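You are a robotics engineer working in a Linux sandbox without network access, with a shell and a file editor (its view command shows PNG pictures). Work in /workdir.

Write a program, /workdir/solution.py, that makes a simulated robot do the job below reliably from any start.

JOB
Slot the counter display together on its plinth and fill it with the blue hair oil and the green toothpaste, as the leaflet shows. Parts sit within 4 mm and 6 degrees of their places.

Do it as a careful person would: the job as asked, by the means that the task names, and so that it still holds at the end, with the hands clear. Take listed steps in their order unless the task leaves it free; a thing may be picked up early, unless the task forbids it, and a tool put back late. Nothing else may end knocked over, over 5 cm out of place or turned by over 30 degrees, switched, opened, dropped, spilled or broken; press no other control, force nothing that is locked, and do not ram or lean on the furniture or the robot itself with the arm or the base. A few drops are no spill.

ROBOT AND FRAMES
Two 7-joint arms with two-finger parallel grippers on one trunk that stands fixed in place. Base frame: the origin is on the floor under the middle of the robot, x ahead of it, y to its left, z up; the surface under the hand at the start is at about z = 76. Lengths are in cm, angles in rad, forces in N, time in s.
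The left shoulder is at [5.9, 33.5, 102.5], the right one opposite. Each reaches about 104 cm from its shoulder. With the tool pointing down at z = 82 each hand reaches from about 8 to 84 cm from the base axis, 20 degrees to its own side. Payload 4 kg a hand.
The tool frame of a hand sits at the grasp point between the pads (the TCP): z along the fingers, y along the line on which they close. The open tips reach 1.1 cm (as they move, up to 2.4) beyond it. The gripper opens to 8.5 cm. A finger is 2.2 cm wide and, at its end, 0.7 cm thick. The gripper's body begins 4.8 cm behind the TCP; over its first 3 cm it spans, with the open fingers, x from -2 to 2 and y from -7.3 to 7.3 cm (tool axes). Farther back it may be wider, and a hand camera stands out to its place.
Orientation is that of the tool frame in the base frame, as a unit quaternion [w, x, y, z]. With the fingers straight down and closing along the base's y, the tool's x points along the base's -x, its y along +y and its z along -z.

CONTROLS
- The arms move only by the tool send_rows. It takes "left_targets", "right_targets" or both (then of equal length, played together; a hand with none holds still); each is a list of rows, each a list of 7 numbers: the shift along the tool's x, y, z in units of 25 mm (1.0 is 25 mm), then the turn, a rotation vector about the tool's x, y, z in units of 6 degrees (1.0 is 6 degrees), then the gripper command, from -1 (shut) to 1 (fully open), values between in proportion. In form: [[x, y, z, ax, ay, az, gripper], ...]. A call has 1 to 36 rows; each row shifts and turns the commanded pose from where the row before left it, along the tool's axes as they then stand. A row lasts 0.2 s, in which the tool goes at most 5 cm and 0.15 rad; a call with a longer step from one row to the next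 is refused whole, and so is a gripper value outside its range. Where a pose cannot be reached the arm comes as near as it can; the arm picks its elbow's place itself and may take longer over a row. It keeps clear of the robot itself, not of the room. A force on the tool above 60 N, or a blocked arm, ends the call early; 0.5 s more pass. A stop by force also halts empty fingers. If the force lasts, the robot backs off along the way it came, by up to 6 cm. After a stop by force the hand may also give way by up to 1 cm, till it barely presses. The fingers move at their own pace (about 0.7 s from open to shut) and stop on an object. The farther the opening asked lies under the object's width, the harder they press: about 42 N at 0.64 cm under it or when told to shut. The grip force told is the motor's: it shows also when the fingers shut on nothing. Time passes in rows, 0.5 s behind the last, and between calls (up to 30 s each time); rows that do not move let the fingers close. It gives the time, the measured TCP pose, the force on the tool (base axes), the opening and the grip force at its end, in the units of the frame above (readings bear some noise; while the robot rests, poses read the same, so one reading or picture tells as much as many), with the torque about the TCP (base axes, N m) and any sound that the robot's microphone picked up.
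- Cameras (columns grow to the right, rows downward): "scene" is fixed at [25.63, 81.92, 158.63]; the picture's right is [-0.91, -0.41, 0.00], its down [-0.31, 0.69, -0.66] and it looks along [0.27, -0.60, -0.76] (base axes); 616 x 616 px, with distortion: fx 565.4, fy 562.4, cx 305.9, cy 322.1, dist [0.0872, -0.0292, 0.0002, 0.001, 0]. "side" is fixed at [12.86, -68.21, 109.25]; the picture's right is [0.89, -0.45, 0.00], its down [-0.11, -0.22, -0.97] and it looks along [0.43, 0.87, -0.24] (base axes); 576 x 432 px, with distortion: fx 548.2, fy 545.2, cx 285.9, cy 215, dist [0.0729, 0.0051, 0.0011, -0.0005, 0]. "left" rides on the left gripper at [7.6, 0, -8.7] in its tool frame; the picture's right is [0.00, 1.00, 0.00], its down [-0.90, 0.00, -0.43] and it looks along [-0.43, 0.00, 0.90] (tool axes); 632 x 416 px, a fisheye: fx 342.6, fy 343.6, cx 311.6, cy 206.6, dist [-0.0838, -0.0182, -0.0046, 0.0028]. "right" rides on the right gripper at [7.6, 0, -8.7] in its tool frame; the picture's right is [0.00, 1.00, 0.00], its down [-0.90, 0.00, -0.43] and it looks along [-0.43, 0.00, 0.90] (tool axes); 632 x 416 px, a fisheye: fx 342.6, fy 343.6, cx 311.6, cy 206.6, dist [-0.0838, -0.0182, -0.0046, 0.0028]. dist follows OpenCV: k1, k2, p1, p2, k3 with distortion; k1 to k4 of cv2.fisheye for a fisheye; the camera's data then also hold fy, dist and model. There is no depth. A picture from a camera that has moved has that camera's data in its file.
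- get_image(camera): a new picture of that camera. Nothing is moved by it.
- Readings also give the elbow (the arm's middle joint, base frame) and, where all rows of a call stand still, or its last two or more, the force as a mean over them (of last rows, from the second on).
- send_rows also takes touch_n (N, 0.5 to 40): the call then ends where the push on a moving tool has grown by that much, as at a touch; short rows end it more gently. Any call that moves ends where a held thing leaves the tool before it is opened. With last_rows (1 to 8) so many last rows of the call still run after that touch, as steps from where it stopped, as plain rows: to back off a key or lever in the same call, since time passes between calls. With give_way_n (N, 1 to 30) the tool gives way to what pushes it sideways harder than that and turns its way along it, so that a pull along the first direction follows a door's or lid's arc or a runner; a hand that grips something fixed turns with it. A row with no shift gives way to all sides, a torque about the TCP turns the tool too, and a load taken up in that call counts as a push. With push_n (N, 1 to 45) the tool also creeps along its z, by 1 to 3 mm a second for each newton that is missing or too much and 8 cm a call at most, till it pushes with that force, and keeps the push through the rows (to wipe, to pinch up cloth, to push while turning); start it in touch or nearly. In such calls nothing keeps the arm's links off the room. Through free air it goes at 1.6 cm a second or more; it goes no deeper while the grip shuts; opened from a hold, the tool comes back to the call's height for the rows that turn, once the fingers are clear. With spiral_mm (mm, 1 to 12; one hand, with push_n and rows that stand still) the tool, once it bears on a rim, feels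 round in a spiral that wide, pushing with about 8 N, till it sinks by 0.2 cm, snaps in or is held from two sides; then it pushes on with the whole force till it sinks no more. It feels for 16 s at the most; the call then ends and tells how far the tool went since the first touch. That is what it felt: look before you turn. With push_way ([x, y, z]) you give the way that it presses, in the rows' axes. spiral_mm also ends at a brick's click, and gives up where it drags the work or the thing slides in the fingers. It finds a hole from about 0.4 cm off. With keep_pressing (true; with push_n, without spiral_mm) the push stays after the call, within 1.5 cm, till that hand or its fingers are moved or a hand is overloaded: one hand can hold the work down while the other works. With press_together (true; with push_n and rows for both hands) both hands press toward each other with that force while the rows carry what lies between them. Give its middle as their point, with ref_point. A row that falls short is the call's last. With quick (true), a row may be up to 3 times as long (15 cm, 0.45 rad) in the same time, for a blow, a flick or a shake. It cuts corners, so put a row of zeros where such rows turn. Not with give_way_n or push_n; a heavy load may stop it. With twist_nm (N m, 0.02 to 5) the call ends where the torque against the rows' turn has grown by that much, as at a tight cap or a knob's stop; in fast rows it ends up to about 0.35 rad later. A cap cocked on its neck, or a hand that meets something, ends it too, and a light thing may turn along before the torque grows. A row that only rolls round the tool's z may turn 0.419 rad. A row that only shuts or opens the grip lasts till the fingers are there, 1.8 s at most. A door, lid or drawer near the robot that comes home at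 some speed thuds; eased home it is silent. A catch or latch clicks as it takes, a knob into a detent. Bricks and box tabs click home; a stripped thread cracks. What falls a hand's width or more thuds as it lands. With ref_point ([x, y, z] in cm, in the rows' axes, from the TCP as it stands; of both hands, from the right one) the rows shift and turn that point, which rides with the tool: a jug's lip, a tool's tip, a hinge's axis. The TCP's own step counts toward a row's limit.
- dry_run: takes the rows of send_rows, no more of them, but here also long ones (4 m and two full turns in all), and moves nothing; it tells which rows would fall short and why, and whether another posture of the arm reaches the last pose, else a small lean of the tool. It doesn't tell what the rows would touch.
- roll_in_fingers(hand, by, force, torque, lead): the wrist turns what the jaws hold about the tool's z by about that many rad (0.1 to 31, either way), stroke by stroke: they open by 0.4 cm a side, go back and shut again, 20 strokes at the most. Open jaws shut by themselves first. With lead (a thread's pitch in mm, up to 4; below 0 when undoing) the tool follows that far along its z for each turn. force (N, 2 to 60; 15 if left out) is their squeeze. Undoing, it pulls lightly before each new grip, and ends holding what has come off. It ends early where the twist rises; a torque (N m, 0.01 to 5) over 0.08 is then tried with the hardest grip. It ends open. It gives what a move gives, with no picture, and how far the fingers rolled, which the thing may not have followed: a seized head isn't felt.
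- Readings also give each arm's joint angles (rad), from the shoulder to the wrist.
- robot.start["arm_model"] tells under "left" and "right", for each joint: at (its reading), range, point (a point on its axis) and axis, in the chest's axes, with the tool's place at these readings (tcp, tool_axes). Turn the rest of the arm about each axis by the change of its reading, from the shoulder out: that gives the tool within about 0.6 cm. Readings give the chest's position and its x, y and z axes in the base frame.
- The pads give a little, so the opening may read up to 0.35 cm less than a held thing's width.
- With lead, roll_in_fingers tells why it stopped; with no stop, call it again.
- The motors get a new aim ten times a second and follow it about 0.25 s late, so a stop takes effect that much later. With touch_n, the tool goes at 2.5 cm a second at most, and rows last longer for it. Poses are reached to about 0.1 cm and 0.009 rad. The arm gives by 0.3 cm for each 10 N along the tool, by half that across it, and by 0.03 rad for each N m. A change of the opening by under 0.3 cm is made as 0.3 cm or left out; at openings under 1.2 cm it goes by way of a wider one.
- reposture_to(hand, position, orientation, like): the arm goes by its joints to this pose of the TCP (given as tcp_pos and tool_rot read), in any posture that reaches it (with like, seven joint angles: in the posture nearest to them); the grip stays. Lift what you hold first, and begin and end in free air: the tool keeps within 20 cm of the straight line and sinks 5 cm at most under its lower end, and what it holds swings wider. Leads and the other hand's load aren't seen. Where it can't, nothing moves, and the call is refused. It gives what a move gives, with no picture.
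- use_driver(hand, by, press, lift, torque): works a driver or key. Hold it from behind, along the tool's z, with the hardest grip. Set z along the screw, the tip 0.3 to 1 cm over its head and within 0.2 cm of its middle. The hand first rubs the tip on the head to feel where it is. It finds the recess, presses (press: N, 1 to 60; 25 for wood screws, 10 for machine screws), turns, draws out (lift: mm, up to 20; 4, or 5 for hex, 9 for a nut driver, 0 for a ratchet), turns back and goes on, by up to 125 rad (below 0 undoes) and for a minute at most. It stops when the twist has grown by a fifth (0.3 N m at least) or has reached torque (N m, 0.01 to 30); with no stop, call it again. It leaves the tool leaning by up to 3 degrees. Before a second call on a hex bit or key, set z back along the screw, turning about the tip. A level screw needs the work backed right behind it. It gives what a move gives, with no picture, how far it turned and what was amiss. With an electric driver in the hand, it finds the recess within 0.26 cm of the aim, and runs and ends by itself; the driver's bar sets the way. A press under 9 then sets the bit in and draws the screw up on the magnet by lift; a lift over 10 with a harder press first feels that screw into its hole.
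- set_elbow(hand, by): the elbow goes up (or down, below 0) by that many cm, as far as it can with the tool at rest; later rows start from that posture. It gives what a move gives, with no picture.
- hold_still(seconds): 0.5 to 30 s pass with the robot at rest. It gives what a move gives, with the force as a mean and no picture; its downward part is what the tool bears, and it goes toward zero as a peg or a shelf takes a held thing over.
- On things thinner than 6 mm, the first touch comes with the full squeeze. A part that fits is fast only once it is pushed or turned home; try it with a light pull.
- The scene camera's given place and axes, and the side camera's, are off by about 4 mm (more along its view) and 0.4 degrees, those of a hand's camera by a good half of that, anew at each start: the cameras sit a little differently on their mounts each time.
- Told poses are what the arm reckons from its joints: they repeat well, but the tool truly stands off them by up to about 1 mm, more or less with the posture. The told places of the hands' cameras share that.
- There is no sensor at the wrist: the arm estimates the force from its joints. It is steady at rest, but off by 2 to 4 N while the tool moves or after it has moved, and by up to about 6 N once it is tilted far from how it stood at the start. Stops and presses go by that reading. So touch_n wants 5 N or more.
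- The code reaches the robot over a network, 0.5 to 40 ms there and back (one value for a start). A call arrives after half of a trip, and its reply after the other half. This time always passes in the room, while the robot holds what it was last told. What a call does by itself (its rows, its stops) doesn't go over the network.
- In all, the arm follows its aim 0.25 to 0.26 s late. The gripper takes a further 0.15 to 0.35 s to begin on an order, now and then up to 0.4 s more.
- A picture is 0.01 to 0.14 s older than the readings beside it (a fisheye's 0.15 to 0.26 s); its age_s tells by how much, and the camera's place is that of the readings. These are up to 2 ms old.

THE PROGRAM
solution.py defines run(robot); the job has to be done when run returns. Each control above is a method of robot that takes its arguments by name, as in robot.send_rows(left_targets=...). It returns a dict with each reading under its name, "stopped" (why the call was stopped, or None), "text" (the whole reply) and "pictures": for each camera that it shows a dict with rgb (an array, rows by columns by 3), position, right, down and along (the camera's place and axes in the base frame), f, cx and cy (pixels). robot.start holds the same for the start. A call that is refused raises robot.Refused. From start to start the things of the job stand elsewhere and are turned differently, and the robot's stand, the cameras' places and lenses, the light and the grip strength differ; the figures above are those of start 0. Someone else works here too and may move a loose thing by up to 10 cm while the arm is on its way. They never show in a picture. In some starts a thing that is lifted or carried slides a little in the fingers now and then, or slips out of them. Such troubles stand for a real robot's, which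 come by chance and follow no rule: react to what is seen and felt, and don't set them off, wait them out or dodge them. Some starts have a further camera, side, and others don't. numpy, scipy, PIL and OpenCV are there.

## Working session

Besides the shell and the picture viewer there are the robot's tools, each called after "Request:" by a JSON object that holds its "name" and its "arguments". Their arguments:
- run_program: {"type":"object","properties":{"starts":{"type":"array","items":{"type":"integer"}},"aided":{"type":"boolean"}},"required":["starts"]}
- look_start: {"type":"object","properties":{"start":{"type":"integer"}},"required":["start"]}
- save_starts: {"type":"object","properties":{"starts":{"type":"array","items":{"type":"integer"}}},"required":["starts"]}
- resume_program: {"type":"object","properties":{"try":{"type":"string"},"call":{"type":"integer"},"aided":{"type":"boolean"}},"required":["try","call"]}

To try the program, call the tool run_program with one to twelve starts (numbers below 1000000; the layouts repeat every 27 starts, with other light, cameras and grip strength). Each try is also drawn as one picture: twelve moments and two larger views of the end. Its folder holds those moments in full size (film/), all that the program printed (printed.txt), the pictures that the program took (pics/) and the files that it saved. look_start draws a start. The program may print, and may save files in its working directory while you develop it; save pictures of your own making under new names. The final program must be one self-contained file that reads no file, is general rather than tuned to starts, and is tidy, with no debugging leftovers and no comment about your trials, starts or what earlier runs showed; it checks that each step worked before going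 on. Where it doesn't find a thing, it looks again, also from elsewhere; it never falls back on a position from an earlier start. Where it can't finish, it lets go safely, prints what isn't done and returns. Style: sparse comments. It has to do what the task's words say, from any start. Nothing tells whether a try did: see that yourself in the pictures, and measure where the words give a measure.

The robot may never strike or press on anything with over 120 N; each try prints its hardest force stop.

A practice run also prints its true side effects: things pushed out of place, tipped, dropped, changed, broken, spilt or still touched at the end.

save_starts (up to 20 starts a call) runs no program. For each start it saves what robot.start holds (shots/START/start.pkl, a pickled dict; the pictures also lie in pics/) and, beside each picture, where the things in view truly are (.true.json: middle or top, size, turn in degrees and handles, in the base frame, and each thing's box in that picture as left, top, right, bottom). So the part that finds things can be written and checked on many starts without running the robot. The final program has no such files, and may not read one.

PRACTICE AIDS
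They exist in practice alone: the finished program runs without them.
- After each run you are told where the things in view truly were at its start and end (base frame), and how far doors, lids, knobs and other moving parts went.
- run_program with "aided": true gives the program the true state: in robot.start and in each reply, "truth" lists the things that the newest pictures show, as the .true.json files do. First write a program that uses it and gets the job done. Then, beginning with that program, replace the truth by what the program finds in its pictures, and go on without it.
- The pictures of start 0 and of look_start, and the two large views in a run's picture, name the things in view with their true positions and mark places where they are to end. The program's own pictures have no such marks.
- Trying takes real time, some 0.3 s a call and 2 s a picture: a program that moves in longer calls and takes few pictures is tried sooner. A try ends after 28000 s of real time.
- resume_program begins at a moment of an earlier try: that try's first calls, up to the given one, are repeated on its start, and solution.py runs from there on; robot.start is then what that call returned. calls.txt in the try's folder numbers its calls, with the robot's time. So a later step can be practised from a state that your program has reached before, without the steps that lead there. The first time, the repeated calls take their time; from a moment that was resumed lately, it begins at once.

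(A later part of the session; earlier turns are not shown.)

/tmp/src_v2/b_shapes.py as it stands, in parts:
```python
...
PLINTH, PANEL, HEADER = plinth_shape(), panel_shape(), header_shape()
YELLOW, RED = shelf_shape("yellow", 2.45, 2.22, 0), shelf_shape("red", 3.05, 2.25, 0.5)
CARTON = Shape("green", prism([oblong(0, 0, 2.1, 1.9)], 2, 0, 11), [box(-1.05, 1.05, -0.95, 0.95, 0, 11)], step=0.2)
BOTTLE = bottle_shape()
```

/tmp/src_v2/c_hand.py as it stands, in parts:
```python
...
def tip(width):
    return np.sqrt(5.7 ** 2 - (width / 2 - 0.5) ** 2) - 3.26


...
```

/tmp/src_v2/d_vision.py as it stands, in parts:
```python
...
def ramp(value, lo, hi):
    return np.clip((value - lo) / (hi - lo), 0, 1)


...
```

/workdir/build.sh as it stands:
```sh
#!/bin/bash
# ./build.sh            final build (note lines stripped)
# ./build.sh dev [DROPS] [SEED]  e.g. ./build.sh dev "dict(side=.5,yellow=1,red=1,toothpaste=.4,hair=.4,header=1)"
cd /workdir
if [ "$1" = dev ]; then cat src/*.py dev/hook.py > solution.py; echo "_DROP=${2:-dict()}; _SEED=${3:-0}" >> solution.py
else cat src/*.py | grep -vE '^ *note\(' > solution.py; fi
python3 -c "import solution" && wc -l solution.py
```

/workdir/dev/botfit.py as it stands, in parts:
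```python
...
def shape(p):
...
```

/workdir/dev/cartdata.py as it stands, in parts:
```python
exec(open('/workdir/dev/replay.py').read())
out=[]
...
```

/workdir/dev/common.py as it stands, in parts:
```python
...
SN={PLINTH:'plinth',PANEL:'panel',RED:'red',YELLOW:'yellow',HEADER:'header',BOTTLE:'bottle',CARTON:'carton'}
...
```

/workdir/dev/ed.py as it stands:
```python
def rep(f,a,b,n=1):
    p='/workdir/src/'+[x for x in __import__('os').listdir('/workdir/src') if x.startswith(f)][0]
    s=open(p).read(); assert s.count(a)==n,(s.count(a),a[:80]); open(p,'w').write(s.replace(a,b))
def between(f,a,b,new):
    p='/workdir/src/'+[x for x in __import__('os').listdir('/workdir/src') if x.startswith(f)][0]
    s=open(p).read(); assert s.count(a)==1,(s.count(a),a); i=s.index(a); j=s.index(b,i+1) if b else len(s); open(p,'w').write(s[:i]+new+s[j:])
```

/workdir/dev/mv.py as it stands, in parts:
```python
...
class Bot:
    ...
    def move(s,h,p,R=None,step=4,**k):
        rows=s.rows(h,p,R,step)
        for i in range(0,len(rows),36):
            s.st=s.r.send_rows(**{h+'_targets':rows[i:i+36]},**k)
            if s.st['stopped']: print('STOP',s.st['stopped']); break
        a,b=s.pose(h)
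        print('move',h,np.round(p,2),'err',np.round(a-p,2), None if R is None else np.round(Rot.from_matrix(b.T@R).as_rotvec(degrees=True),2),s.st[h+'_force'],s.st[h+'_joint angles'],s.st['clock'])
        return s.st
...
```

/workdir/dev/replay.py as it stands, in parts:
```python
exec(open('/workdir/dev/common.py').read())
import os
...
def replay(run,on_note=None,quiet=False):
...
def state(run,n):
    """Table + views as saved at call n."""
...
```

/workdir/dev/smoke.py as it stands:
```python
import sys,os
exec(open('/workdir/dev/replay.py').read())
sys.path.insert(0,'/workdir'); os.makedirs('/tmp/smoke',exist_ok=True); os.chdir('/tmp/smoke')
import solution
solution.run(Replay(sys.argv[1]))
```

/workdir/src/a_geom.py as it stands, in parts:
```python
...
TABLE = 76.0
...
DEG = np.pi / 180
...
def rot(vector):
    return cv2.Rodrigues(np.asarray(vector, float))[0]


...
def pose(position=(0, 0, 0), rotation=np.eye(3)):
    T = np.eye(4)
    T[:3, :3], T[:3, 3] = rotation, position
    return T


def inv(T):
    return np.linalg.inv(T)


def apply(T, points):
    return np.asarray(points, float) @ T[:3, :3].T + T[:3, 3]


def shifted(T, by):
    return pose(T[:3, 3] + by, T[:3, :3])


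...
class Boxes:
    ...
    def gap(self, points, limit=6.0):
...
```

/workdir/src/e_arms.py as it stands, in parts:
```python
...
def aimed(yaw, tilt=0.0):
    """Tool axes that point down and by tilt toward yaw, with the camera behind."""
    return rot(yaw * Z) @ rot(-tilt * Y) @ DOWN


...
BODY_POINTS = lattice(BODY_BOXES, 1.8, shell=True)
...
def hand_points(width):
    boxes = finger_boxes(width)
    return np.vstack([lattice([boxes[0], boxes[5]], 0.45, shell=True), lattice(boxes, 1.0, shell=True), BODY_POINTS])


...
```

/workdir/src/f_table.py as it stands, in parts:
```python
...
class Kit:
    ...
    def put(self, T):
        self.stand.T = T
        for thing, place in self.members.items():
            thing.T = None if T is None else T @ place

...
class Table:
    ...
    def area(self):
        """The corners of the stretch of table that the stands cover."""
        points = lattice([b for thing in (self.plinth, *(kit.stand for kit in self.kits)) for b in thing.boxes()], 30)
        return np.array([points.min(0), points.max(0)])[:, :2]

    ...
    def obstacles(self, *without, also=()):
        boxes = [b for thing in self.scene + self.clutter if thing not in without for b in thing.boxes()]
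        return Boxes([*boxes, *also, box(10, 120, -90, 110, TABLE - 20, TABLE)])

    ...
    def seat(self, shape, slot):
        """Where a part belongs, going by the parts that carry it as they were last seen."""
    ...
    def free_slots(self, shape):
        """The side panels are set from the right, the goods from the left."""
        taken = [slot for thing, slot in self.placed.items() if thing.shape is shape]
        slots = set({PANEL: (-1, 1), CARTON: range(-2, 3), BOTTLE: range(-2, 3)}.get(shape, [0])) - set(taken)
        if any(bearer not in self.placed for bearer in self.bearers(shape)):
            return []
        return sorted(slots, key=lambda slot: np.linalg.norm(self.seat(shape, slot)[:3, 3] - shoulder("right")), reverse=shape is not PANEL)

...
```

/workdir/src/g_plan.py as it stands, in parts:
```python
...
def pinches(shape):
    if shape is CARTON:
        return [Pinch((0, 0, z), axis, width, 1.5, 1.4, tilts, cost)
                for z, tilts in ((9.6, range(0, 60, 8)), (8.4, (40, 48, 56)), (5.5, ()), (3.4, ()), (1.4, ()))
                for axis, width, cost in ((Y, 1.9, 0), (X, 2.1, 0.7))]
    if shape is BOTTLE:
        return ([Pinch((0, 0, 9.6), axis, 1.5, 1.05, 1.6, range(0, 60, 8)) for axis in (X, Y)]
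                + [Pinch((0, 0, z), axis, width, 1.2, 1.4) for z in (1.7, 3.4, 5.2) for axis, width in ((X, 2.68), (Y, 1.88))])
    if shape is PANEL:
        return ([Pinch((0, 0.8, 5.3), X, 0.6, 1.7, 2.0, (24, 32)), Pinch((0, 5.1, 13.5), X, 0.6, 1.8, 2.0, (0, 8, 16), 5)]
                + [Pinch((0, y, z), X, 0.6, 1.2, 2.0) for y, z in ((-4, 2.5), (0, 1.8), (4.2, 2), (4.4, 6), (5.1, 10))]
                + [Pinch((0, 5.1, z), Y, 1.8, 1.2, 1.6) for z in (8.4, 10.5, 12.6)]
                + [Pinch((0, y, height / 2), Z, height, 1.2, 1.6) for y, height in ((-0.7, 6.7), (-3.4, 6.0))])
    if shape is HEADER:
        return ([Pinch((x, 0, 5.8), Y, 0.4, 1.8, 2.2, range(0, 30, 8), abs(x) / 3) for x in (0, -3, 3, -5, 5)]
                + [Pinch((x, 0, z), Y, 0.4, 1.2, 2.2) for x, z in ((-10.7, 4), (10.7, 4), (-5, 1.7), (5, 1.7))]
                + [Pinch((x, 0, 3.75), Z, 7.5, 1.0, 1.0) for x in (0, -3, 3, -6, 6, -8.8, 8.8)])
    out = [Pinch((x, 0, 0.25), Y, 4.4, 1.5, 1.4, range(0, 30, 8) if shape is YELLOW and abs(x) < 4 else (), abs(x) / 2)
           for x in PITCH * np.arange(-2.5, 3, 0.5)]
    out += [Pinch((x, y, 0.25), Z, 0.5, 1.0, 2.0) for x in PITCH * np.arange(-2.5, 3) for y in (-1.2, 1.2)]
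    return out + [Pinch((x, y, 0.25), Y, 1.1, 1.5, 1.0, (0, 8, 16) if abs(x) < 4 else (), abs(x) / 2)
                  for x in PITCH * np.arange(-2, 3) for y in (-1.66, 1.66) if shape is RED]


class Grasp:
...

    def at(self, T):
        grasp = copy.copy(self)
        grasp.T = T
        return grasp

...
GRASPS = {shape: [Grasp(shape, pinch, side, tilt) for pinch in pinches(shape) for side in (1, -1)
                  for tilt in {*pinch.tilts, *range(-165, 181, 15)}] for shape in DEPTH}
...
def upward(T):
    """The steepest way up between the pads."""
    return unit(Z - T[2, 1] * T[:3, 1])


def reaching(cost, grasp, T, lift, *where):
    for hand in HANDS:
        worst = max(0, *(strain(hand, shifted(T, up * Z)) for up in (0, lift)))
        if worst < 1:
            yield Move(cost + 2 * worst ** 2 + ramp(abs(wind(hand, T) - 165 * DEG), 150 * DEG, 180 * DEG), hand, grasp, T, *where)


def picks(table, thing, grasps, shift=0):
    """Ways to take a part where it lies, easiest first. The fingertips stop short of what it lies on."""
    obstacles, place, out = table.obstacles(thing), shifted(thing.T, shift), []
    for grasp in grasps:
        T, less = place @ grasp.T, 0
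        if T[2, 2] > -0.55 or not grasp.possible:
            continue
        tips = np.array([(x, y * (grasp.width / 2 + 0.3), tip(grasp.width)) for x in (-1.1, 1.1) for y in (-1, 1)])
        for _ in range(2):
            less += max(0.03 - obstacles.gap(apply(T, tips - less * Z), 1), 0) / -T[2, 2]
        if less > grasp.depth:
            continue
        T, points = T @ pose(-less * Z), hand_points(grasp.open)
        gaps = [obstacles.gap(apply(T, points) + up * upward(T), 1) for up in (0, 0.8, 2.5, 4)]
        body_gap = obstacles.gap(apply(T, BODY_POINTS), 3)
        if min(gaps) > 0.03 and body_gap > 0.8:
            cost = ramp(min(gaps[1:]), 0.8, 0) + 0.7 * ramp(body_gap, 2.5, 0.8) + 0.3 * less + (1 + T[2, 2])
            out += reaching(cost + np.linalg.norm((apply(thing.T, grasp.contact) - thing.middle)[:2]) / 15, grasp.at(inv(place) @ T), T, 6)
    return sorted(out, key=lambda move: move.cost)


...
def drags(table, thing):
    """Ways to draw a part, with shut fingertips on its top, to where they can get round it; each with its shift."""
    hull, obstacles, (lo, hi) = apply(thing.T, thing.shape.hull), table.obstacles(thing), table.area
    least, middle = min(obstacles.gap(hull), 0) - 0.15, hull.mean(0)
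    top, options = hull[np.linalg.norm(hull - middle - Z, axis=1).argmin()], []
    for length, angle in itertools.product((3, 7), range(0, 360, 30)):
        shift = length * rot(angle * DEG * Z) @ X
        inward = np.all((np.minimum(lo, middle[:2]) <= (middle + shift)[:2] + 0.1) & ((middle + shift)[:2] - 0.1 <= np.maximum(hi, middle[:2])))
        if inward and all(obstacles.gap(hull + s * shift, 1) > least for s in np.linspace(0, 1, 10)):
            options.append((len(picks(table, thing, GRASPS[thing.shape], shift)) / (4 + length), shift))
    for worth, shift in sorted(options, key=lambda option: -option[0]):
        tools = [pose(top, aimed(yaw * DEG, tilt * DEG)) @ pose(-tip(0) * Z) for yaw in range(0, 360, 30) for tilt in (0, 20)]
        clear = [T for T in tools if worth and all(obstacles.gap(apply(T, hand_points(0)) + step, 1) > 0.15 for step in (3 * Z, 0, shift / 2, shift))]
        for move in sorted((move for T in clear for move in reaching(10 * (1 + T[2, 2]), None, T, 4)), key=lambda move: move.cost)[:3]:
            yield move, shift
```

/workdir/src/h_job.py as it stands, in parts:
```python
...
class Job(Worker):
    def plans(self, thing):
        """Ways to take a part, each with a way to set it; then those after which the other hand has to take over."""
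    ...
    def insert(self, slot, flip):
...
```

View /tmp/o.png

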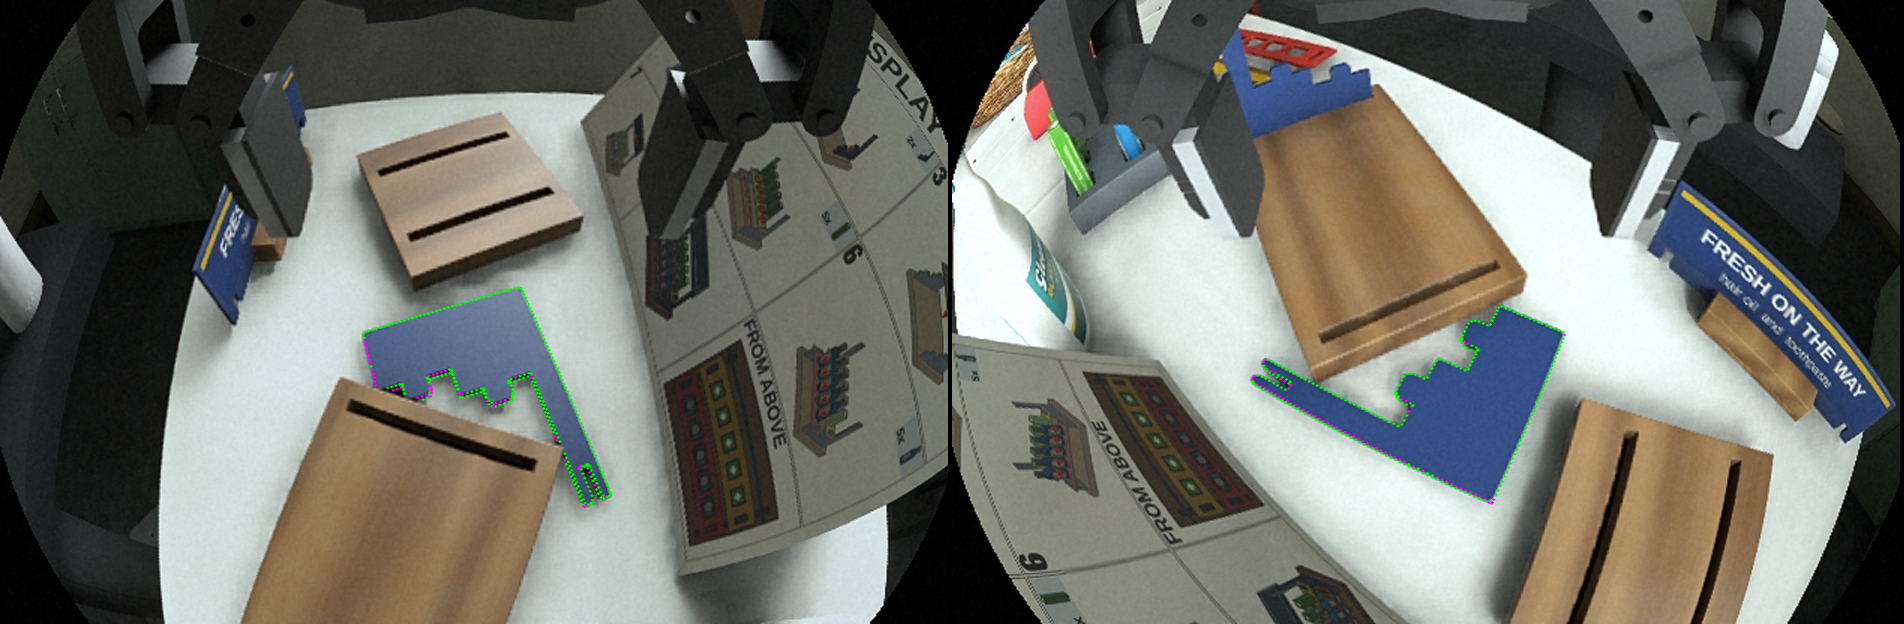

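```bash
cd /workdir && cat > /tmp/e.py <<'E'
import sys; sys.path.insert(0,'/workdir/dev')
from ed import *
rep('g','for z in (8.4, 10.5, 12.6)]','for z in (9.2, 10.2, 11.4, 12.8, 14.4, 16)]')
rep('g','((-0.7, 6.7), (-3.4, 6.0))','((-0.7, 6.7), (-3.4, 6.0), (-5.7, 4.7))')
between('g','        T, points = T @ pose(-less * Z)','    return sorted(out','''        T = T @ pose(-less * Z)
        body_gap = obstacles.gap(apply(T, BODY_POINTS), 3)
        for opening in (grasp.open, grasp.loose):
            gaps = [obstacles.gap(apply(T, hand_points(opening)) + up * upward(T), 1) for up in (0, 0.8, 2.5, 4)]
            if min(gaps) > 0.03 and body_gap > 0.8:
                cost = ramp(min(gaps[1:]), 0.8, 0) + 0.7 * ramp(body_gap, 2.5, 0.8) + 0.3 * less + (1 + T[2, 2]) + 2 * (opening < grasp.open)
                lever = np.linalg.norm((apply(thing.T, grasp.contact) - thing.middle)[:2])
                out += reaching(cost + lever / 15, grasp.at(inv(place) @ T, opening), T, 6)
                break
''')
rep('g','''    def at(self, T):
        grasp = copy.copy(self)
        grasp.T = T
''','''    def at(self, T, opening=None):
        grasp = copy.copy(self)
        grasp.T, grasp.open = T, opening or self.open
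''')
rep('g','itertools.product((3, 7), range(0, 360, 30))','itertools.product((1.5, 4, 8), range(0, 360, 30))')
rep('g','min(obstacles.gap(hull), 0) - 0.15, hull','min(obstacles.gap(hull), 0) - 0.25, hull')
E
python3 /tmp/e.py; cat > dev/mc.py <<'E'
exec(open('/workdir/dev/replay.py').read())
import time,collections
rng=np.random.default_rng(1)
class J(Job):
    def __init__(s,tb): s.table=tb
res=collections.defaultdict(collections.Counter)
for run,n in (('12_11',149),('12_19',127),('10_3',364),('11_6',232),('11_5',259)):
    tb=state(run,n)['tb']; job=J(tb); tb.placed={}
    for k in tb.kits[1:]: k.put(k.stand.T)
    for th in tb.parts:
        sh=th.shape; slot=tb.free_slots(sh)[0]; seat=tb.seat(sh,slot); home=th.middle; ob=tb.obstacles(th); done=0
        for _ in range(3000):
            if done>={CARTON:2,BOTTLE:2,PANEL:5}.get(sh,8): break
            R=rot(rng.uniform(0,7)*Z)@{PANEL:rot(rng.choice([-1,1])*np.pi/2*Y),YELLOW:np.eye(3),RED:np.eye(3)}.get(sh,rot(np.pi/2*X))
            s=rng.random(); p=s*home+(1-s)*apply(seat,sh.middle)+rng.normal(0,5,3)
            T=pose(p,R)@pose(-sh.middle); T=shifted(T,(TABLE-apply(T,sh.points)[:,2].min())*Z)
            if ob.gap(apply(T,sh.hull))<-.01 or p[0]<tb.area[0,0]: continue
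            th.T=T; done+=1; t=time.time()
            r='plan' if any(job.plans(th)) else 'notaker' if picks(tb,th,GRASPS[sh]) else 'drag' if any(True for _ in drags(tb,th)) else 'none'
            res[SN[sh]][r]+=1
            if r in('none','notaker'): print(run,SN[sh],r,th.middle,f'{time.time()-t:.0f}s',flush=True)
        th.T=seat; tb.placed[th]=slot
for k,v in res.items(): print(k,dict(v))
E
time python3 dev/mc.py
```

```text
12_11 carton none [ 82.697 -10.536  76.95 ] 3s
12_19 carton none [69.159 11.446 76.95 ] 11s
12_19 carton none [70.648 11.942 76.95 ] 5s
12_19 carton none [70.377 12.891 76.95 ] 9s
12_19 carton none [72.329  9.53  76.95 ] 5s
12_19 carton none [72.415  8.387 76.95 ] 4s
12_19 carton none [73.667  8.173 76.95 ] 7s
12_19 carton none [74.13  11.437 76.95 ] 6s
11_6 header none [31.813 40.302 76.2  ] 1s
11_6 header none [42.273 38.252 76.2  ] 1s
11_6 header none [32.861 38.763 76.2  ] 1s
11_6 header none [32.966 40.085 76.2  ] 1s
11_6 header none [44.701 37.229 76.2  ] 1s
11_6 header none [29.802 39.697 76.2  ] 1s
11_5 carton none [78.76  -0.375 76.95 ] 3s
11_5 carton none [ 83.061 -13.857  76.95 ] 4s
11_5 carton none [ 77.117 -10.084  76.95 ] 2s
panel {'plan': 44, 'drag': 1}
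yellow {'plan': 37, 'drag': 1}
red {'plan': 40}
carton {'plan': 30, 'none': 11, 'drag': 9}
bottle {'plan': 42, 'drag': 8}
header {'plan': 19, 'none': 6, 'drag': 2}
real	7m16.051s
user	7m15.358s
sys	0m0.485s
```

```bash
cd /workdir && cat > /tmp/e.py <<'E'
import sys; sys.path.insert(0,'/workdir/dev')
from ed import *
between('g','def drags',None,'''def drags(table, thing):
    """Ways to draw a part, with shut fingertips on its top, to where they can get round it; each with its shift."""
    hull, obstacles = apply(thing.T, thing.shape.hull), table.obstacles(thing)
    least, middle, along = min(obstacles.gap(hull), 0) - 0.25, hull.mean(0), thing.T[:3, :3] @ thing.shape.axis
    bounds = np.vstack([table.area, middle[:2]]) - middle[:2]
    shifts, touches = [], []
    for length, angle in itertools.product((1.5, 4, 8, 12), range(0, 360, 20)):
        shift = np.r_[np.clip(length * rot(angle * DEG * Z)[:2, 0], bounds.min(0), bounds.max(0)), 0]
        if all(obstacles.gap(hull + s * shift, 1) > least for s in np.linspace(0, 1, 12)):
            shifts.append((len(picks(table, thing, GRASPS[thing.shape], shift)) / (4 + length), shift))
    for aside, yaw, tilt in itertools.product((0, -3.5, 3.5), range(0, 360, 30), (0, 20, 40)):
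        top = hull[np.linalg.norm(hull - middle - aside * along - Z, axis=1).argmin()]
        touches += reaching(abs(aside) + tilt / 20, None, pose(top, aimed(yaw * DEG, tilt * DEG)) @ pose(-tip(0) * Z), 4)
    for worth, shift in sorted(shifts, key=lambda option: -option[0]):
        clear = (move for move in sorted(touches, key=lambda move: move.cost) if worth and all(
            obstacles.gap(apply(move.T, hand_points(0)) + step, 1) > 0.15 for step in (3 * Z, 0, shift / 2, shift)))
        yield from ((move, shift) for move in itertools.islice(clear, 2))
''')
E
python3 /tmp/e.py; ./build.sh dev; cat > /tmp/t.py <<'E'
exec(open('/workdir/dev/replay.py').read())
import time
s=state('12_11',149); tb=s['tb']; th=[p for p in tb.panels if p not in tb.placed][0]
t=time.time(); print(len(picks(tb,th,GRASPS[PANEL])))
for m,sh in itertools.islice(drags(tb,th),3): print(m.hand,m.cost,m.T[:3,3],m.T[:3,2],sh,time.time()-t)
E
python3 /tmp/t.py; python3 dev/smoke.py 12_8 | tail -1; tail -n 4 /tmp/smoke/log.txt | cut -c1-200
```

```text
1892 solution.py
6
left 0.0 [66.917 25.599 78.978] [ 0.  0. -1.] [-0.26   1.477  0.   ] 0.5082418918609619
left 0.0 [66.917 25.599 78.978] [ 0.  0. -1.] [-0.26   1.477  0.   ] 0.5097565650939941
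left 0.0 [66.917 25.599 78.978] [ 0.  0. -1.] [0.26  1.477 0.   ] 0.5113673210144043

  File "<string>", line 27, in call
Done: diverged at 107: send_rows vs hold_still

[108 t193 p20] END real 30.53 cpu 41.58
```

Request:
{"name": "run_program", "arguments": {"starts": [28,31,36,37,39,40,41,53], "aided": true}}

```text
start 28: the program ran to its end; ended at 868 s after 555 calls; force stops 0; side effects: none; picture: runs/013_start28/film.png
truly, at the start (base frame, cm): display plinth middle [50.8, 20.7, 77.1], turned 40.0 degrees; blue side panel middle [57.4, 50.3, 84.8], turned -97.0 degrees; blue side panel middle [56.4, 42.4, 84.8], turned -97.0 degrees; red shelf middle [46.8, -9.0, 77.8], turned -83.0 degrees; yellow shelf middle [54.3, -8.0, 77.8], turned -83.0 degrees; header card middle [40.3, 48.4, 80.2], turned -86.0 degrees; blue hair oil bottle middle [63.1, -1.4, 81.8], turned -86.0 degrees; green toothpaste carton middle [69.1, -1.0, 82.1], turned -86.0 degrees; blue hair oil bottle middle [63.4, -6.1, 81.8], turned -86.0 degrees; green toothpaste carton middle [69.4, -5.7, 82.1], turned -86.0 degrees; blue hair oil bottle middle [63.8, -10.9, 81.8], turned -86.0 degrees; green toothpaste carton middle [69.8, -10.5, 82.1], turned -86.0 degrees; blue hair oil bottle middle [64.1, -15.7, 81.8], turned -86.0 degrees; green toothpaste carton middle [70.1, -15.3, 82.1], turned -86.0 degrees; blue hair oil bottle middle [64.4, -20.5, 81.8], turned -86.0 degrees; green toothpaste carton middle [70.4, -20.1, 82.1], turned -86.0 degrees
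truly, at the end (base frame, cm): display plinth middle [50.8, 20.7, 77.1], turned 40.0 degrees; blue side panel middle [59.1, 27.6, 84.8], turned -140.0 degrees; blue side panel middle [42.6, 13.7, 84.8], turned -140.0 degrees; red shelf middle [48.8, 23.3, 81.4], turned -140.0 degrees; yellow shelf middle [52.0, 19.3, 83.4], turned -140.0 degrees; header card middle [54.2, 16.7, 92.8], turned -140.0 degrees; blue hair oil bottle middle [54.5, 28.2, 83.4], turned 40.0 degrees; green toothpaste carton middle [57.7, 24.2, 83.7], turned -140.0 degrees; blue hair oil bottle middle [51.7, 25.7, 83.4], turned 40.0 degrees; green toothpaste carton middle [54.8, 21.9, 83.7], turned -140.0 degrees; blue hair oil bottle middle [48.8, 23.3, 83.4], turned 39.0 degrees; green toothpaste carton middle [52.0, 19.3, 83.7], turned -140.0 degrees; blue hair oil bottle middle [45.8, 20.9, 83.4], turned 40.0 degrees; green toothpaste carton middle [49.0, 16.9, 83.7], turned -140.0 degrees; blue hair oil bottle middle [43.0, 18.5, 83.4], turned 38.0 degrees; green toothpaste carton middle [46.2, 14.6, 83.7], turned 40.0 degrees
placed 15 worst [.24 2.00]

start 31: the program ran to its end; ended at 879 s after 597 calls; force stops 0; side effects: none; picture: runs/013_start31/film.png
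truly, at the start (base frame, cm): display plinth middle [47.9, 27.2, 77.1], turned -169.0 degrees; blue side panel middle [52.9, 59.8, 84.8], turned -81.0 degrees; blue side panel middle [54.2, 51.9, 84.8], turned -81.0 degrees; red shelf middle [40.3, 0.1, 77.8], turned -85.0 degrees; yellow shelf middle [47.9, 0.7, 77.8], turned -85.0 degrees; header card middle [40.5, 55.8, 80.2], turned -87.0 degrees; blue hair oil bottle middle [57.5, 9.2, 81.8], turned -79.0 degrees; green toothpaste carton middle [63.4, 10.4, 82.1], turned -79.0 degrees; blue hair oil bottle middle [58.5, 4.5, 81.8], turned -79.0 degrees; green toothpaste carton middle [64.4, 5.7, 82.1], turned -79.0 degrees; blue hair oil bottle middle [59.4, -0.2, 81.8], turned -79.0 degrees; green toothpaste carton middle [65.3, 1.0, 82.1], turned -79.0 degrees; blue hair oil bottle middle [60.4, -4.9, 81.8], turned -79.0 degrees; green toothpaste carton middle [66.3, -3.7, 82.1], turned -79.0 degrees; blue hair oil bottle middle [61.3, -9.6, 81.8], turned -79.0 degrees; green toothpaste carton middle [67.2, -8.4, 82.1], turned -79.0 degrees
truly, at the end (base frame, cm): display plinth middle [47.9, 27.2, 77.1], turned -169.0 degrees; blue side panel middle [58.6, 29.2, 84.8], turned 11.0 degrees; blue side panel middle [37.4, 25.1, 84.8], turned 11.0 degrees; red shelf middle [48.5, 23.8, 81.4], turned 11.0 degrees; yellow shelf middle [47.8, 28.7, 83.4], turned 11.0 degrees; header card middle [47.1, 32.1, 92.8], turned -169.0 degrees; blue hair oil bottle middle [56.0, 25.2, 83.4], turned 11.0 degrees; green toothpaste carton middle [55.2, 30.2, 83.7], turned 11.0 degrees; blue hair oil bottle middle [52.3, 24.4, 83.4], turned 11.0 degrees; green toothpaste carton middle [51.6, 29.4, 83.7], turned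 11.0 degrees; blue hair oil bottle middle [48.5, 23.8, 83.4], turned 11.0 degrees; green toothpaste carton middle [47.9, 28.8, 83.7], turned -169.0 degrees; blue hair oil bottle middle [44.7, 23.0, 83.4], turned 13.0 degrees; green toothpaste carton middle [44.1, 28.1, 83.7], turned -169.0 degrees; blue hair oil bottle middle [41.2, 22.4, 83.4], turned 14.0 degrees; green toothpaste carton middle [40.4, 27.4, 83.7], turned -169.0 degrees
518: the hair oil bottle did not stay in its place
placed 15 worst [.35 3.00]

start 36: the program ran to its end; ended at 812 s after 570 calls; force stops 0; side effects: none; picture: runs/013_start36/film.png
truly, at the start (base frame, cm): display plinth middle [57.2, 20.8, 77.1], turned -80.0 degrees; blue side panel middle [60.4, 51.0, 84.8], turned -74.0 degrees; blue side panel middle [62.5, 43.3, 84.8], turned -74.0 degrees; red shelf middle [51.0, -8.7, 77.8], turned -94.0 degrees; yellow shelf middle [58.6, -9.2, 77.8], turned -94.0 degrees; header card middle [45.6, 49.5, 80.2], turned -80.0 degrees; blue hair oil bottle middle [66.7, -0.6, 81.8], turned -85.0 degrees; green toothpaste carton middle [72.7, -0.1, 82.1], turned -85.0 degrees; blue hair oil bottle middle [67.2, -5.4, 81.8], turned -85.0 degrees; green toothpaste carton middle [73.1, -4.9, 82.1], turned -85.0 degrees; blue hair oil bottle middle [67.6, -10.2, 81.8], turned -85.0 degrees; green toothpaste carton middle [73.6, -9.6, 82.1], turned -85.0 degrees; blue hair oil bottle middle [68.1, -15.0, 81.8], turned -85.0 degrees; green toothpaste carton middle [74.0, -14.4, 82.1], turned -85.0 degrees; blue hair oil bottle middle [68.5, -19.8, 81.8], turned -85.0 degrees; green toothpaste carton middle [74.5, -19.2, 82.1], turned -85.0 degrees
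truly, at the end (base frame, cm): display plinth middle [57.2, 20.8, 77.1], turned -80.0 degrees; blue side panel middle [55.3, 31.4, 84.8], turned -80.0 degrees; blue side panel middle [59.1, 10.1, 84.8], turned -80.0 degrees; red shelf middle [54.0, 20.2, 81.4], turned -80.0 degrees; yellow shelf middle [58.9, 21.0, 83.4], turned -80.0 degrees; header card middle [62.2, 21.6, 92.8], turned -80.0 degrees; blue hair oil bottle middle [52.6, 27.6, 83.4], turned -80.0 degrees; green toothpaste carton middle [57.6, 28.5, 83.7], turned -80.0 degrees; blue hair oil bottle middle [53.4, 23.9, 83.4], turned -80.0 degrees; green toothpaste carton middle [58.2, 24.8, 83.7], turned -80.0 degrees; blue hair oil bottle middle [54.1, 20.1, 83.4], turned -80.0 degrees; green toothpaste carton middle [58.8, 21.0, 83.7], turned -80.0 degrees; blue hair oil bottle middle [54.7, 16.4, 83.4], turned -80.0 degrees; green toothpaste carton middle [59.5, 17.3, 83.7], turned -80.0 degrees; blue hair oil bottle middle [55.3, 12.8, 83.4], turned -78.0 degrees; green toothpaste carton middle [60.2, 13.5, 83.7], turned -80.0 degrees
placed 15 worst [.28 2.00]

start 37: the program ran to its end; ended at 957 s after 656 calls; force stops 0; side effects: none; picture: runs/013_start37/film.png
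truly, at the start (base frame, cm): display plinth middle [59.1, 14.3, 77.1], turned -70.0 degrees; blue side panel middle [60.6, 50.5, 84.8], turned -58.0 degrees; blue side panel middle [64.8, 43.7, 84.8], turned -58.0 degrees; red shelf middle [50.6, -19.1, 77.8], turned -88.0 degrees; yellow shelf middle [58.1, -18.8, 77.8], turned -88.0 degrees; header card middle [45.9, 47.1, 80.2], turned -85.0 degrees; blue hair oil bottle middle [66.7, -6.4, 81.8], turned -90.0 degrees; green toothpaste carton middle [72.7, -6.5, 82.1], turned -90.0 degrees; blue hair oil bottle middle [66.7, -11.2, 81.8], turned -90.0 degrees; green toothpaste carton middle [72.7, -11.3, 82.1], turned -90.0 degrees; blue hair oil bottle middle [66.7, -16.0, 81.8], turned -90.0 degrees; green toothpaste carton middle [72.7, -16.1, 82.1], turned -90.0 degrees; blue hair oil bottle middle [66.6, -20.8, 81.8], turned -90.0 degrees; green toothpaste carton middle [72.6, -20.9, 82.1], turned -90.0 degrees; blue hair oil bottle middle [66.6, -25.6, 81.8], turned -90.0 degrees; green toothpaste carton middle [72.6, -25.7, 82.1], turned -90.0 degrees
truly, at the end (base frame, cm): display plinth middle [59.1, 14.3, 77.1], turned -70.0 degrees; blue side panel middle [55.4, 24.4, 84.8], turned -70.0 degrees; blue side panel middle [62.7, 4.1, 84.8], turned -70.0 degrees; red shelf middle [55.9, 13.1, 81.4], turned -70.0 degrees; yellow shelf middle [60.6, 14.9, 83.4], turned -71.0 degrees; header card middle [63.8, 15.9, 92.8], turned -70.0 degrees; blue hair oil bottle middle [53.5, 20.3, 83.4], turned -70.0 degrees; green toothpaste carton middle [58.2, 22.0, 83.7], turned -70.0 degrees; blue hair oil bottle middle [54.7, 16.8, 83.4], turned -70.0 degrees; green toothpaste carton middle [59.4, 18.4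, 83.7], turned -70.0 degrees; blue hair oil bottle middle [56.0, 13.2, 83.4], turned -70.0 degrees; green toothpaste carton middle [60.6, 14.9, 83.7], turned -71.0 degrees; blue hair oil bottle middle [57.3, 9.6, 83.4], turned -70.0 degrees; green toothpaste carton middle [61.9, 11.4, 83.7], turned -70.0 degrees; blue hair oil bottle middle [58.6, 6.0, 83.4], turned -70.0 degrees; green toothpaste carton middle [63.2, 7.8, 83.7], turned -70.0 degrees
445: the hair oil bottle slipped out of the fingers
placed 15 worst [.20 1.00]

start 39: the program ran to its end; ended at 974 s after 686 calls; force stops 0; side effects: none; picture: runs/013_start39/film.png
truly, at the start (base frame, cm): display plinth middle [54.9, 23.9, 77.1], turned -86.0 degrees; blue side panel middle [52.9, 50.7, 84.8], turned -87.0 degrees; blue side panel middle [53.3, 42.7, 84.8], turned -87.0 degrees; red shelf middle [41.0, -6.7, 77.8], turned -90.0 degrees; yellow shelf middle [48.6, -6.6, 77.8], turned -90.0 degrees; header card middle [36.7, 54.4, 80.2], turned -87.0 degrees; blue hair oil bottle middle [56.8, 2.5, 81.8], turned -92.0 degrees; green toothpaste carton middle [62.8, 2.4, 82.1], turned -92.0 degrees; blue hair oil bottle middle [56.7, -2.3, 81.8], turned -92.0 degrees; green toothpaste carton middle [62.7, -2.4, 82.1], turned -92.0 degrees; blue hair oil bottle middle [56.6, -7.1, 81.8], turned -92.0 degrees; green toothpaste carton middle [62.6, -7.2, 82.1], turned -92.0 degrees; blue hair oil bottle middle [56.5, -11.9, 81.8], turned -92.0 degrees; green toothpaste carton middle [62.5, -12.0, 82.1], turned -92.0 degrees; blue hair oil bottle middle [56.3, -16.7, 81.8], turned -92.0 degrees; green toothpaste carton middle [62.3, -16.8, 82.1], turned -92.0 degrees
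truly, at the end (base frame, cm): display plinth middle [54.8, 23.8, 77.1], turned -86.0 degrees; blue side panel middle [54.1, 34.7, 84.8], turned -86.0 degrees; blue side panel middle [55.6, 13.1, 84.8], turned -86.0 degrees; red shelf middle [51.5, 23.7, 81.4], turned -86.0 degrees; yellow shelf middle [56.6, 24.1, 83.4], turned -86.0 degrees; header card middle [59.9, 24.2, 92.8], turned -86.0 degrees; blue hair oil bottle middle [51.0, 31.4, 83.4], turned -86.0 degrees; green toothpaste carton middle [56.1, 31.6, 83.7], turned -86.0 degrees; blue hair oil bottle middle [51.3, 27.5, 83.4], turned -86.0 degrees; green toothpaste carton middle [56.4, 27.8, 83.7], turned -86.0 degrees; blue hair oil bottle middle [51.6, 23.7, 83.4], turned -86.0 degrees; green toothpaste carton middle [56.7, 24.0, 83.7], turned -86.0 degrees; blue hair oil bottle middle [51.9, 19.9, 83.4], turned -86.0 degrees; green toothpaste carton middle [57.0, 20.3, 83.7], turned -86.0 degrees; blue hair oil bottle middle [52.1, 16.2, 83.4], turned -86.0 degrees; green toothpaste carton middle [57.2, 16.6, 83.7], turned -86.0 degrees
599: the header card slipped out of the fingers
placed 15 worst [.32 .00]

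start 40: the program ran to its end; ended at 876 s after 586 calls; force stops 0; side effects: none; picture: runs/013_start40/film.png
truly, at the start (base frame, cm): display plinth middle [49.8, 25.2, 77.1], turned -11.0 degrees; blue side panel middle [57.6, 61.1, 84.8], turned -97.0 degrees; blue side panel middle [56.6, 53.2, 84.8], turned -97.0 degrees; red shelf middle [46.6, -0.1, 77.8], turned -91.0 degrees; yellow shelf middle [54.2, -0.3, 77.8], turned -91.0 degrees; header card middle [43.5, 56.5, 80.2], turned -77.0 degrees; blue hair oil bottle middle [61.6, 4.9, 81.8], turned -91.0 degrees; green toothpaste carton middle [67.6, 4.8, 82.1], turned -91.0 degrees; blue hair oil bottle middle [61.6, 0.1, 81.8], turned -91.0 degrees; green toothpaste carton middle [67.6, 0.0, 82.1], turned -91.0 degrees; blue hair oil bottle middle [61.5, -4.7, 81.8], turned -91.0 degrees; green toothpaste carton middle [67.5, -4.8, 82.1], turned -91.0 degrees; blue hair oil bottle middle [61.5, -9.5, 81.8], turned -91.0 degrees; green toothpaste carton middle [67.5, -9.6, 82.1], turned -91.0 degrees; blue hair oil bottle middle [61.4, -14.3, 81.8], turned -91.0 degrees; green toothpaste carton middle [67.4, -14.4, 82.1], turned -91.0 degrees
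truly, at the end (base frame, cm): display plinth middle [49.8, 25.2, 77.1], turned -11.0 degrees; blue side panel middle [60.4, 23.0, 84.8], turned -11.0 degrees; blue side panel middle [39.2, 27.3, 84.8], turned -11.0 degrees; red shelf middle [49.1, 21.8, 81.4], turned -11.0 degrees; yellow shelf middle [50.3, 26.8, 83.4], turned 169.0 degrees; header card middle [50.8, 30.2, 92.8], turned 168.0 degrees; blue hair oil bottle middle [56.6, 20.2, 83.4], turned -12.0 degrees; green toothpaste carton middle [57.6, 25.4, 83.7], turned -12.0 degrees; blue hair oil bottle middle [52.9, 21.0, 83.4], turned -12.0 degrees; green toothpaste carton middle [54.0, 26.1, 83.7], turned 168.0 degrees; blue hair oil bottle middle [49.2, 21.8, 83.4], turned -12.0 degrees; green toothpaste carton middle [50.4, 26.9, 83.7], turned 169.0 degrees; blue hair oil bottle middle [45.3, 22.6, 83.4], turned -12.0 degrees; green toothpaste carton middle [46.6, 27.6, 83.7], turned 168.0 degrees; blue hair oil bottle middle [41.5, 23.2, 83.4], turned -11.0 degrees; green toothpaste carton middle [42.7, 28.4, 83.7], turned -11.0 degrees
placed 15 worst [.28 1.00]

start 41: the program ran to its end; ended at 969 s after 632 calls; force stops 0; side effects: none; picture: runs/013_start41/film.png
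truly, at the start (base frame, cm): display plinth middle [45.4, 21.5, 77.1], turned 28.0 degrees; blue side panel middle [51.6, 56.3, 84.8], turned -73.0 degrees; blue side panel middle [53.9, 48.7, 84.8], turned -73.0 degrees; red shelf middle [42.5, -7.0, 77.8], turned -83.0 degrees; yellow shelf middle [50.1, -6.1, 77.8], turned -83.0 degrees; header card middle [38.2, 52.1, 80.2], turned -76.0 degrees; blue hair oil bottle middle [60.2, 2.5, 81.8], turned -89.0 degrees; green toothpaste carton middle [66.2, 2.6, 82.1], turned -89.0 degrees; blue hair oil bottle middle [60.3, -2.3, 81.8], turned -89.0 degrees; green toothpaste carton middle [66.3, -2.2, 82.1], turned -89.0 degrees; blue hair oil bottle middle [60.4, -7.1, 81.8], turned -89.0 degrees; green toothpaste carton middle [66.4, -7.0, 82.1], turned -89.0 degrees; blue hair oil bottle middle [60.5, -11.9, 81.8], turned -89.0 degrees; green toothpaste carton middle [66.5, -11.8, 82.1], turned -89.0 degrees; blue hair oil bottle middle [60.7, -16.7, 81.8], turned -89.0 degrees; green toothpaste carton middle [66.7, -16.6, 82.1], turned -89.0 degrees
truly, at the end (base frame, cm): display plinth middle [45.4, 21.5, 77.1], turned 28.0 degrees; blue side panel middle [54.9, 26.6, 84.8], turned -152.0 degrees; blue side panel middle [35.9, 16.3, 84.8], turned -152.0 degrees; red shelf middle [43.8, 24.4, 81.4], turned -152.0 degrees; yellow shelf middle [46.3, 19.9, 83.4], turned -152.0 degrees; header card middle [47.9, 16.9, 92.8], turned -152.0 degrees; blue hair oil bottle middle [50.4, 28.1, 83.4], turned -152.0 degrees; green toothpaste carton middle [53.0, 23.6, 83.7], turned -152.0 degrees; blue hair oil bottle middle [47.0, 26.1, 83.4], turned -148.0 degrees; green toothpaste carton middle [49.7, 21.8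, 83.7], turned -152.0 degrees; blue hair oil bottle middle [43.7, 24.4, 83.4], turned 29.0 degrees; green toothpaste carton middle [46.4, 19.9, 83.7], turned -152.0 degrees; blue hair oil bottle middle [40.5, 22.5, 83.4], turned 27.0 degrees; green toothpaste carton middle [42.9, 18.2, 83.7], turned 28.0 degrees; blue hair oil bottle middle [37.1, 20.7, 83.4], turned 28.0 degrees; green toothpaste carton middle [39.6, 16.3, 83.7], turned 28.0 degrees
placed 15 worst [.25 4.00]

start 53: the program ran to its end; ended at 1057 s after 725 calls; force stops 0; side effects: none; picture: runs/013_start53/film.png
truly, at the start (base frame, cm): display plinth middle [56.1, 23.5, 77.1], turned -16.0 degrees; blue side panel middle [62.8, 55.3, 84.8], turned -100.0 degrees; blue side panel middle [61.4, 47.4, 84.8], turned -100.0 degrees; red shelf middle [51.4, -14.1, 77.8], turned -87.0 degrees; yellow shelf middle [59.0, -13.8, 77.8], turned -87.0 degrees; header card middle [47.4, 51.3, 80.2], turned -80.0 degrees; blue hair oil bottle middle [67.4, 4.6, 81.8], turned -93.0 degrees; green toothpaste carton middle [73.3, 4.3, 82.1], turned -93.0 degrees; blue hair oil bottle middle [67.1, -0.2, 81.8], turned -93.0 degrees; green toothpaste carton middle [73.1, -0.5, 82.1], turned -93.0 degrees; blue hair oil bottle middle [66.8, -5.0, 81.8], turned -93.0 degrees; green toothpaste carton middle [72.8, -5.3, 82.1], turned -93.0 degrees; blue hair oil bottle middle [66.6, -9.8, 81.8], turned -93.0 degrees; green toothpaste carton middle [72.6, -10.1, 82.1], turned -93.0 degrees; blue hair oil bottle middle [66.3, -14.6, 81.8], turned -93.0 degrees; green toothpaste carton middle [72.3, -14.9, 82.1], turned -93.0 degrees
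truly, at the end (base frame, cm): display plinth middle [56.1, 23.5, 77.1], turned -16.0 degrees; blue side panel middle [66.5, 20.5, 84.8], turned -16.0 degrees; blue side panel middle [45.7, 26.5, 84.8], turned -16.0 degrees; red shelf middle [55.2, 20.3, 81.4], turned -16.0 degrees; yellow shelf middle [56.7, 25.1, 83.4], turned 164.0 degrees; header card middle [57.6, 28.3, 92.8], turned 164.0 degrees; blue hair oil bottle middle [62.5, 18.3, 83.4], turned -16.0 degrees; green toothpaste carton middle [64.1, 23.0, 83.7], turned -17.0 degrees; blue hair oil bottle middle [58.8, 19.3, 83.4], turned -17.0 degrees; green toothpaste carton middle [60.4, 24.1, 83.7], turned -16.0 degrees; blue hair oil bottle middle [55.3, 20.4, 83.4], turned -16.0 degrees; green toothpaste carton middle [56.7, 25.1, 83.7], turned -16.0 degrees; blue hair oil bottle middle [51.4, 21.3, 83.4], turned -16.0 degrees; green toothpaste carton middle [53.0, 26.1, 83.7], turned -16.0 degrees; blue hair oil bottle middle [47.8, 22.4, 83.4], turned -16.0 degrees; green toothpaste carton middle [49.4, 27.2, 83.7], turned -16.0 degrees
placed 15 worst [.23 1.00]
```

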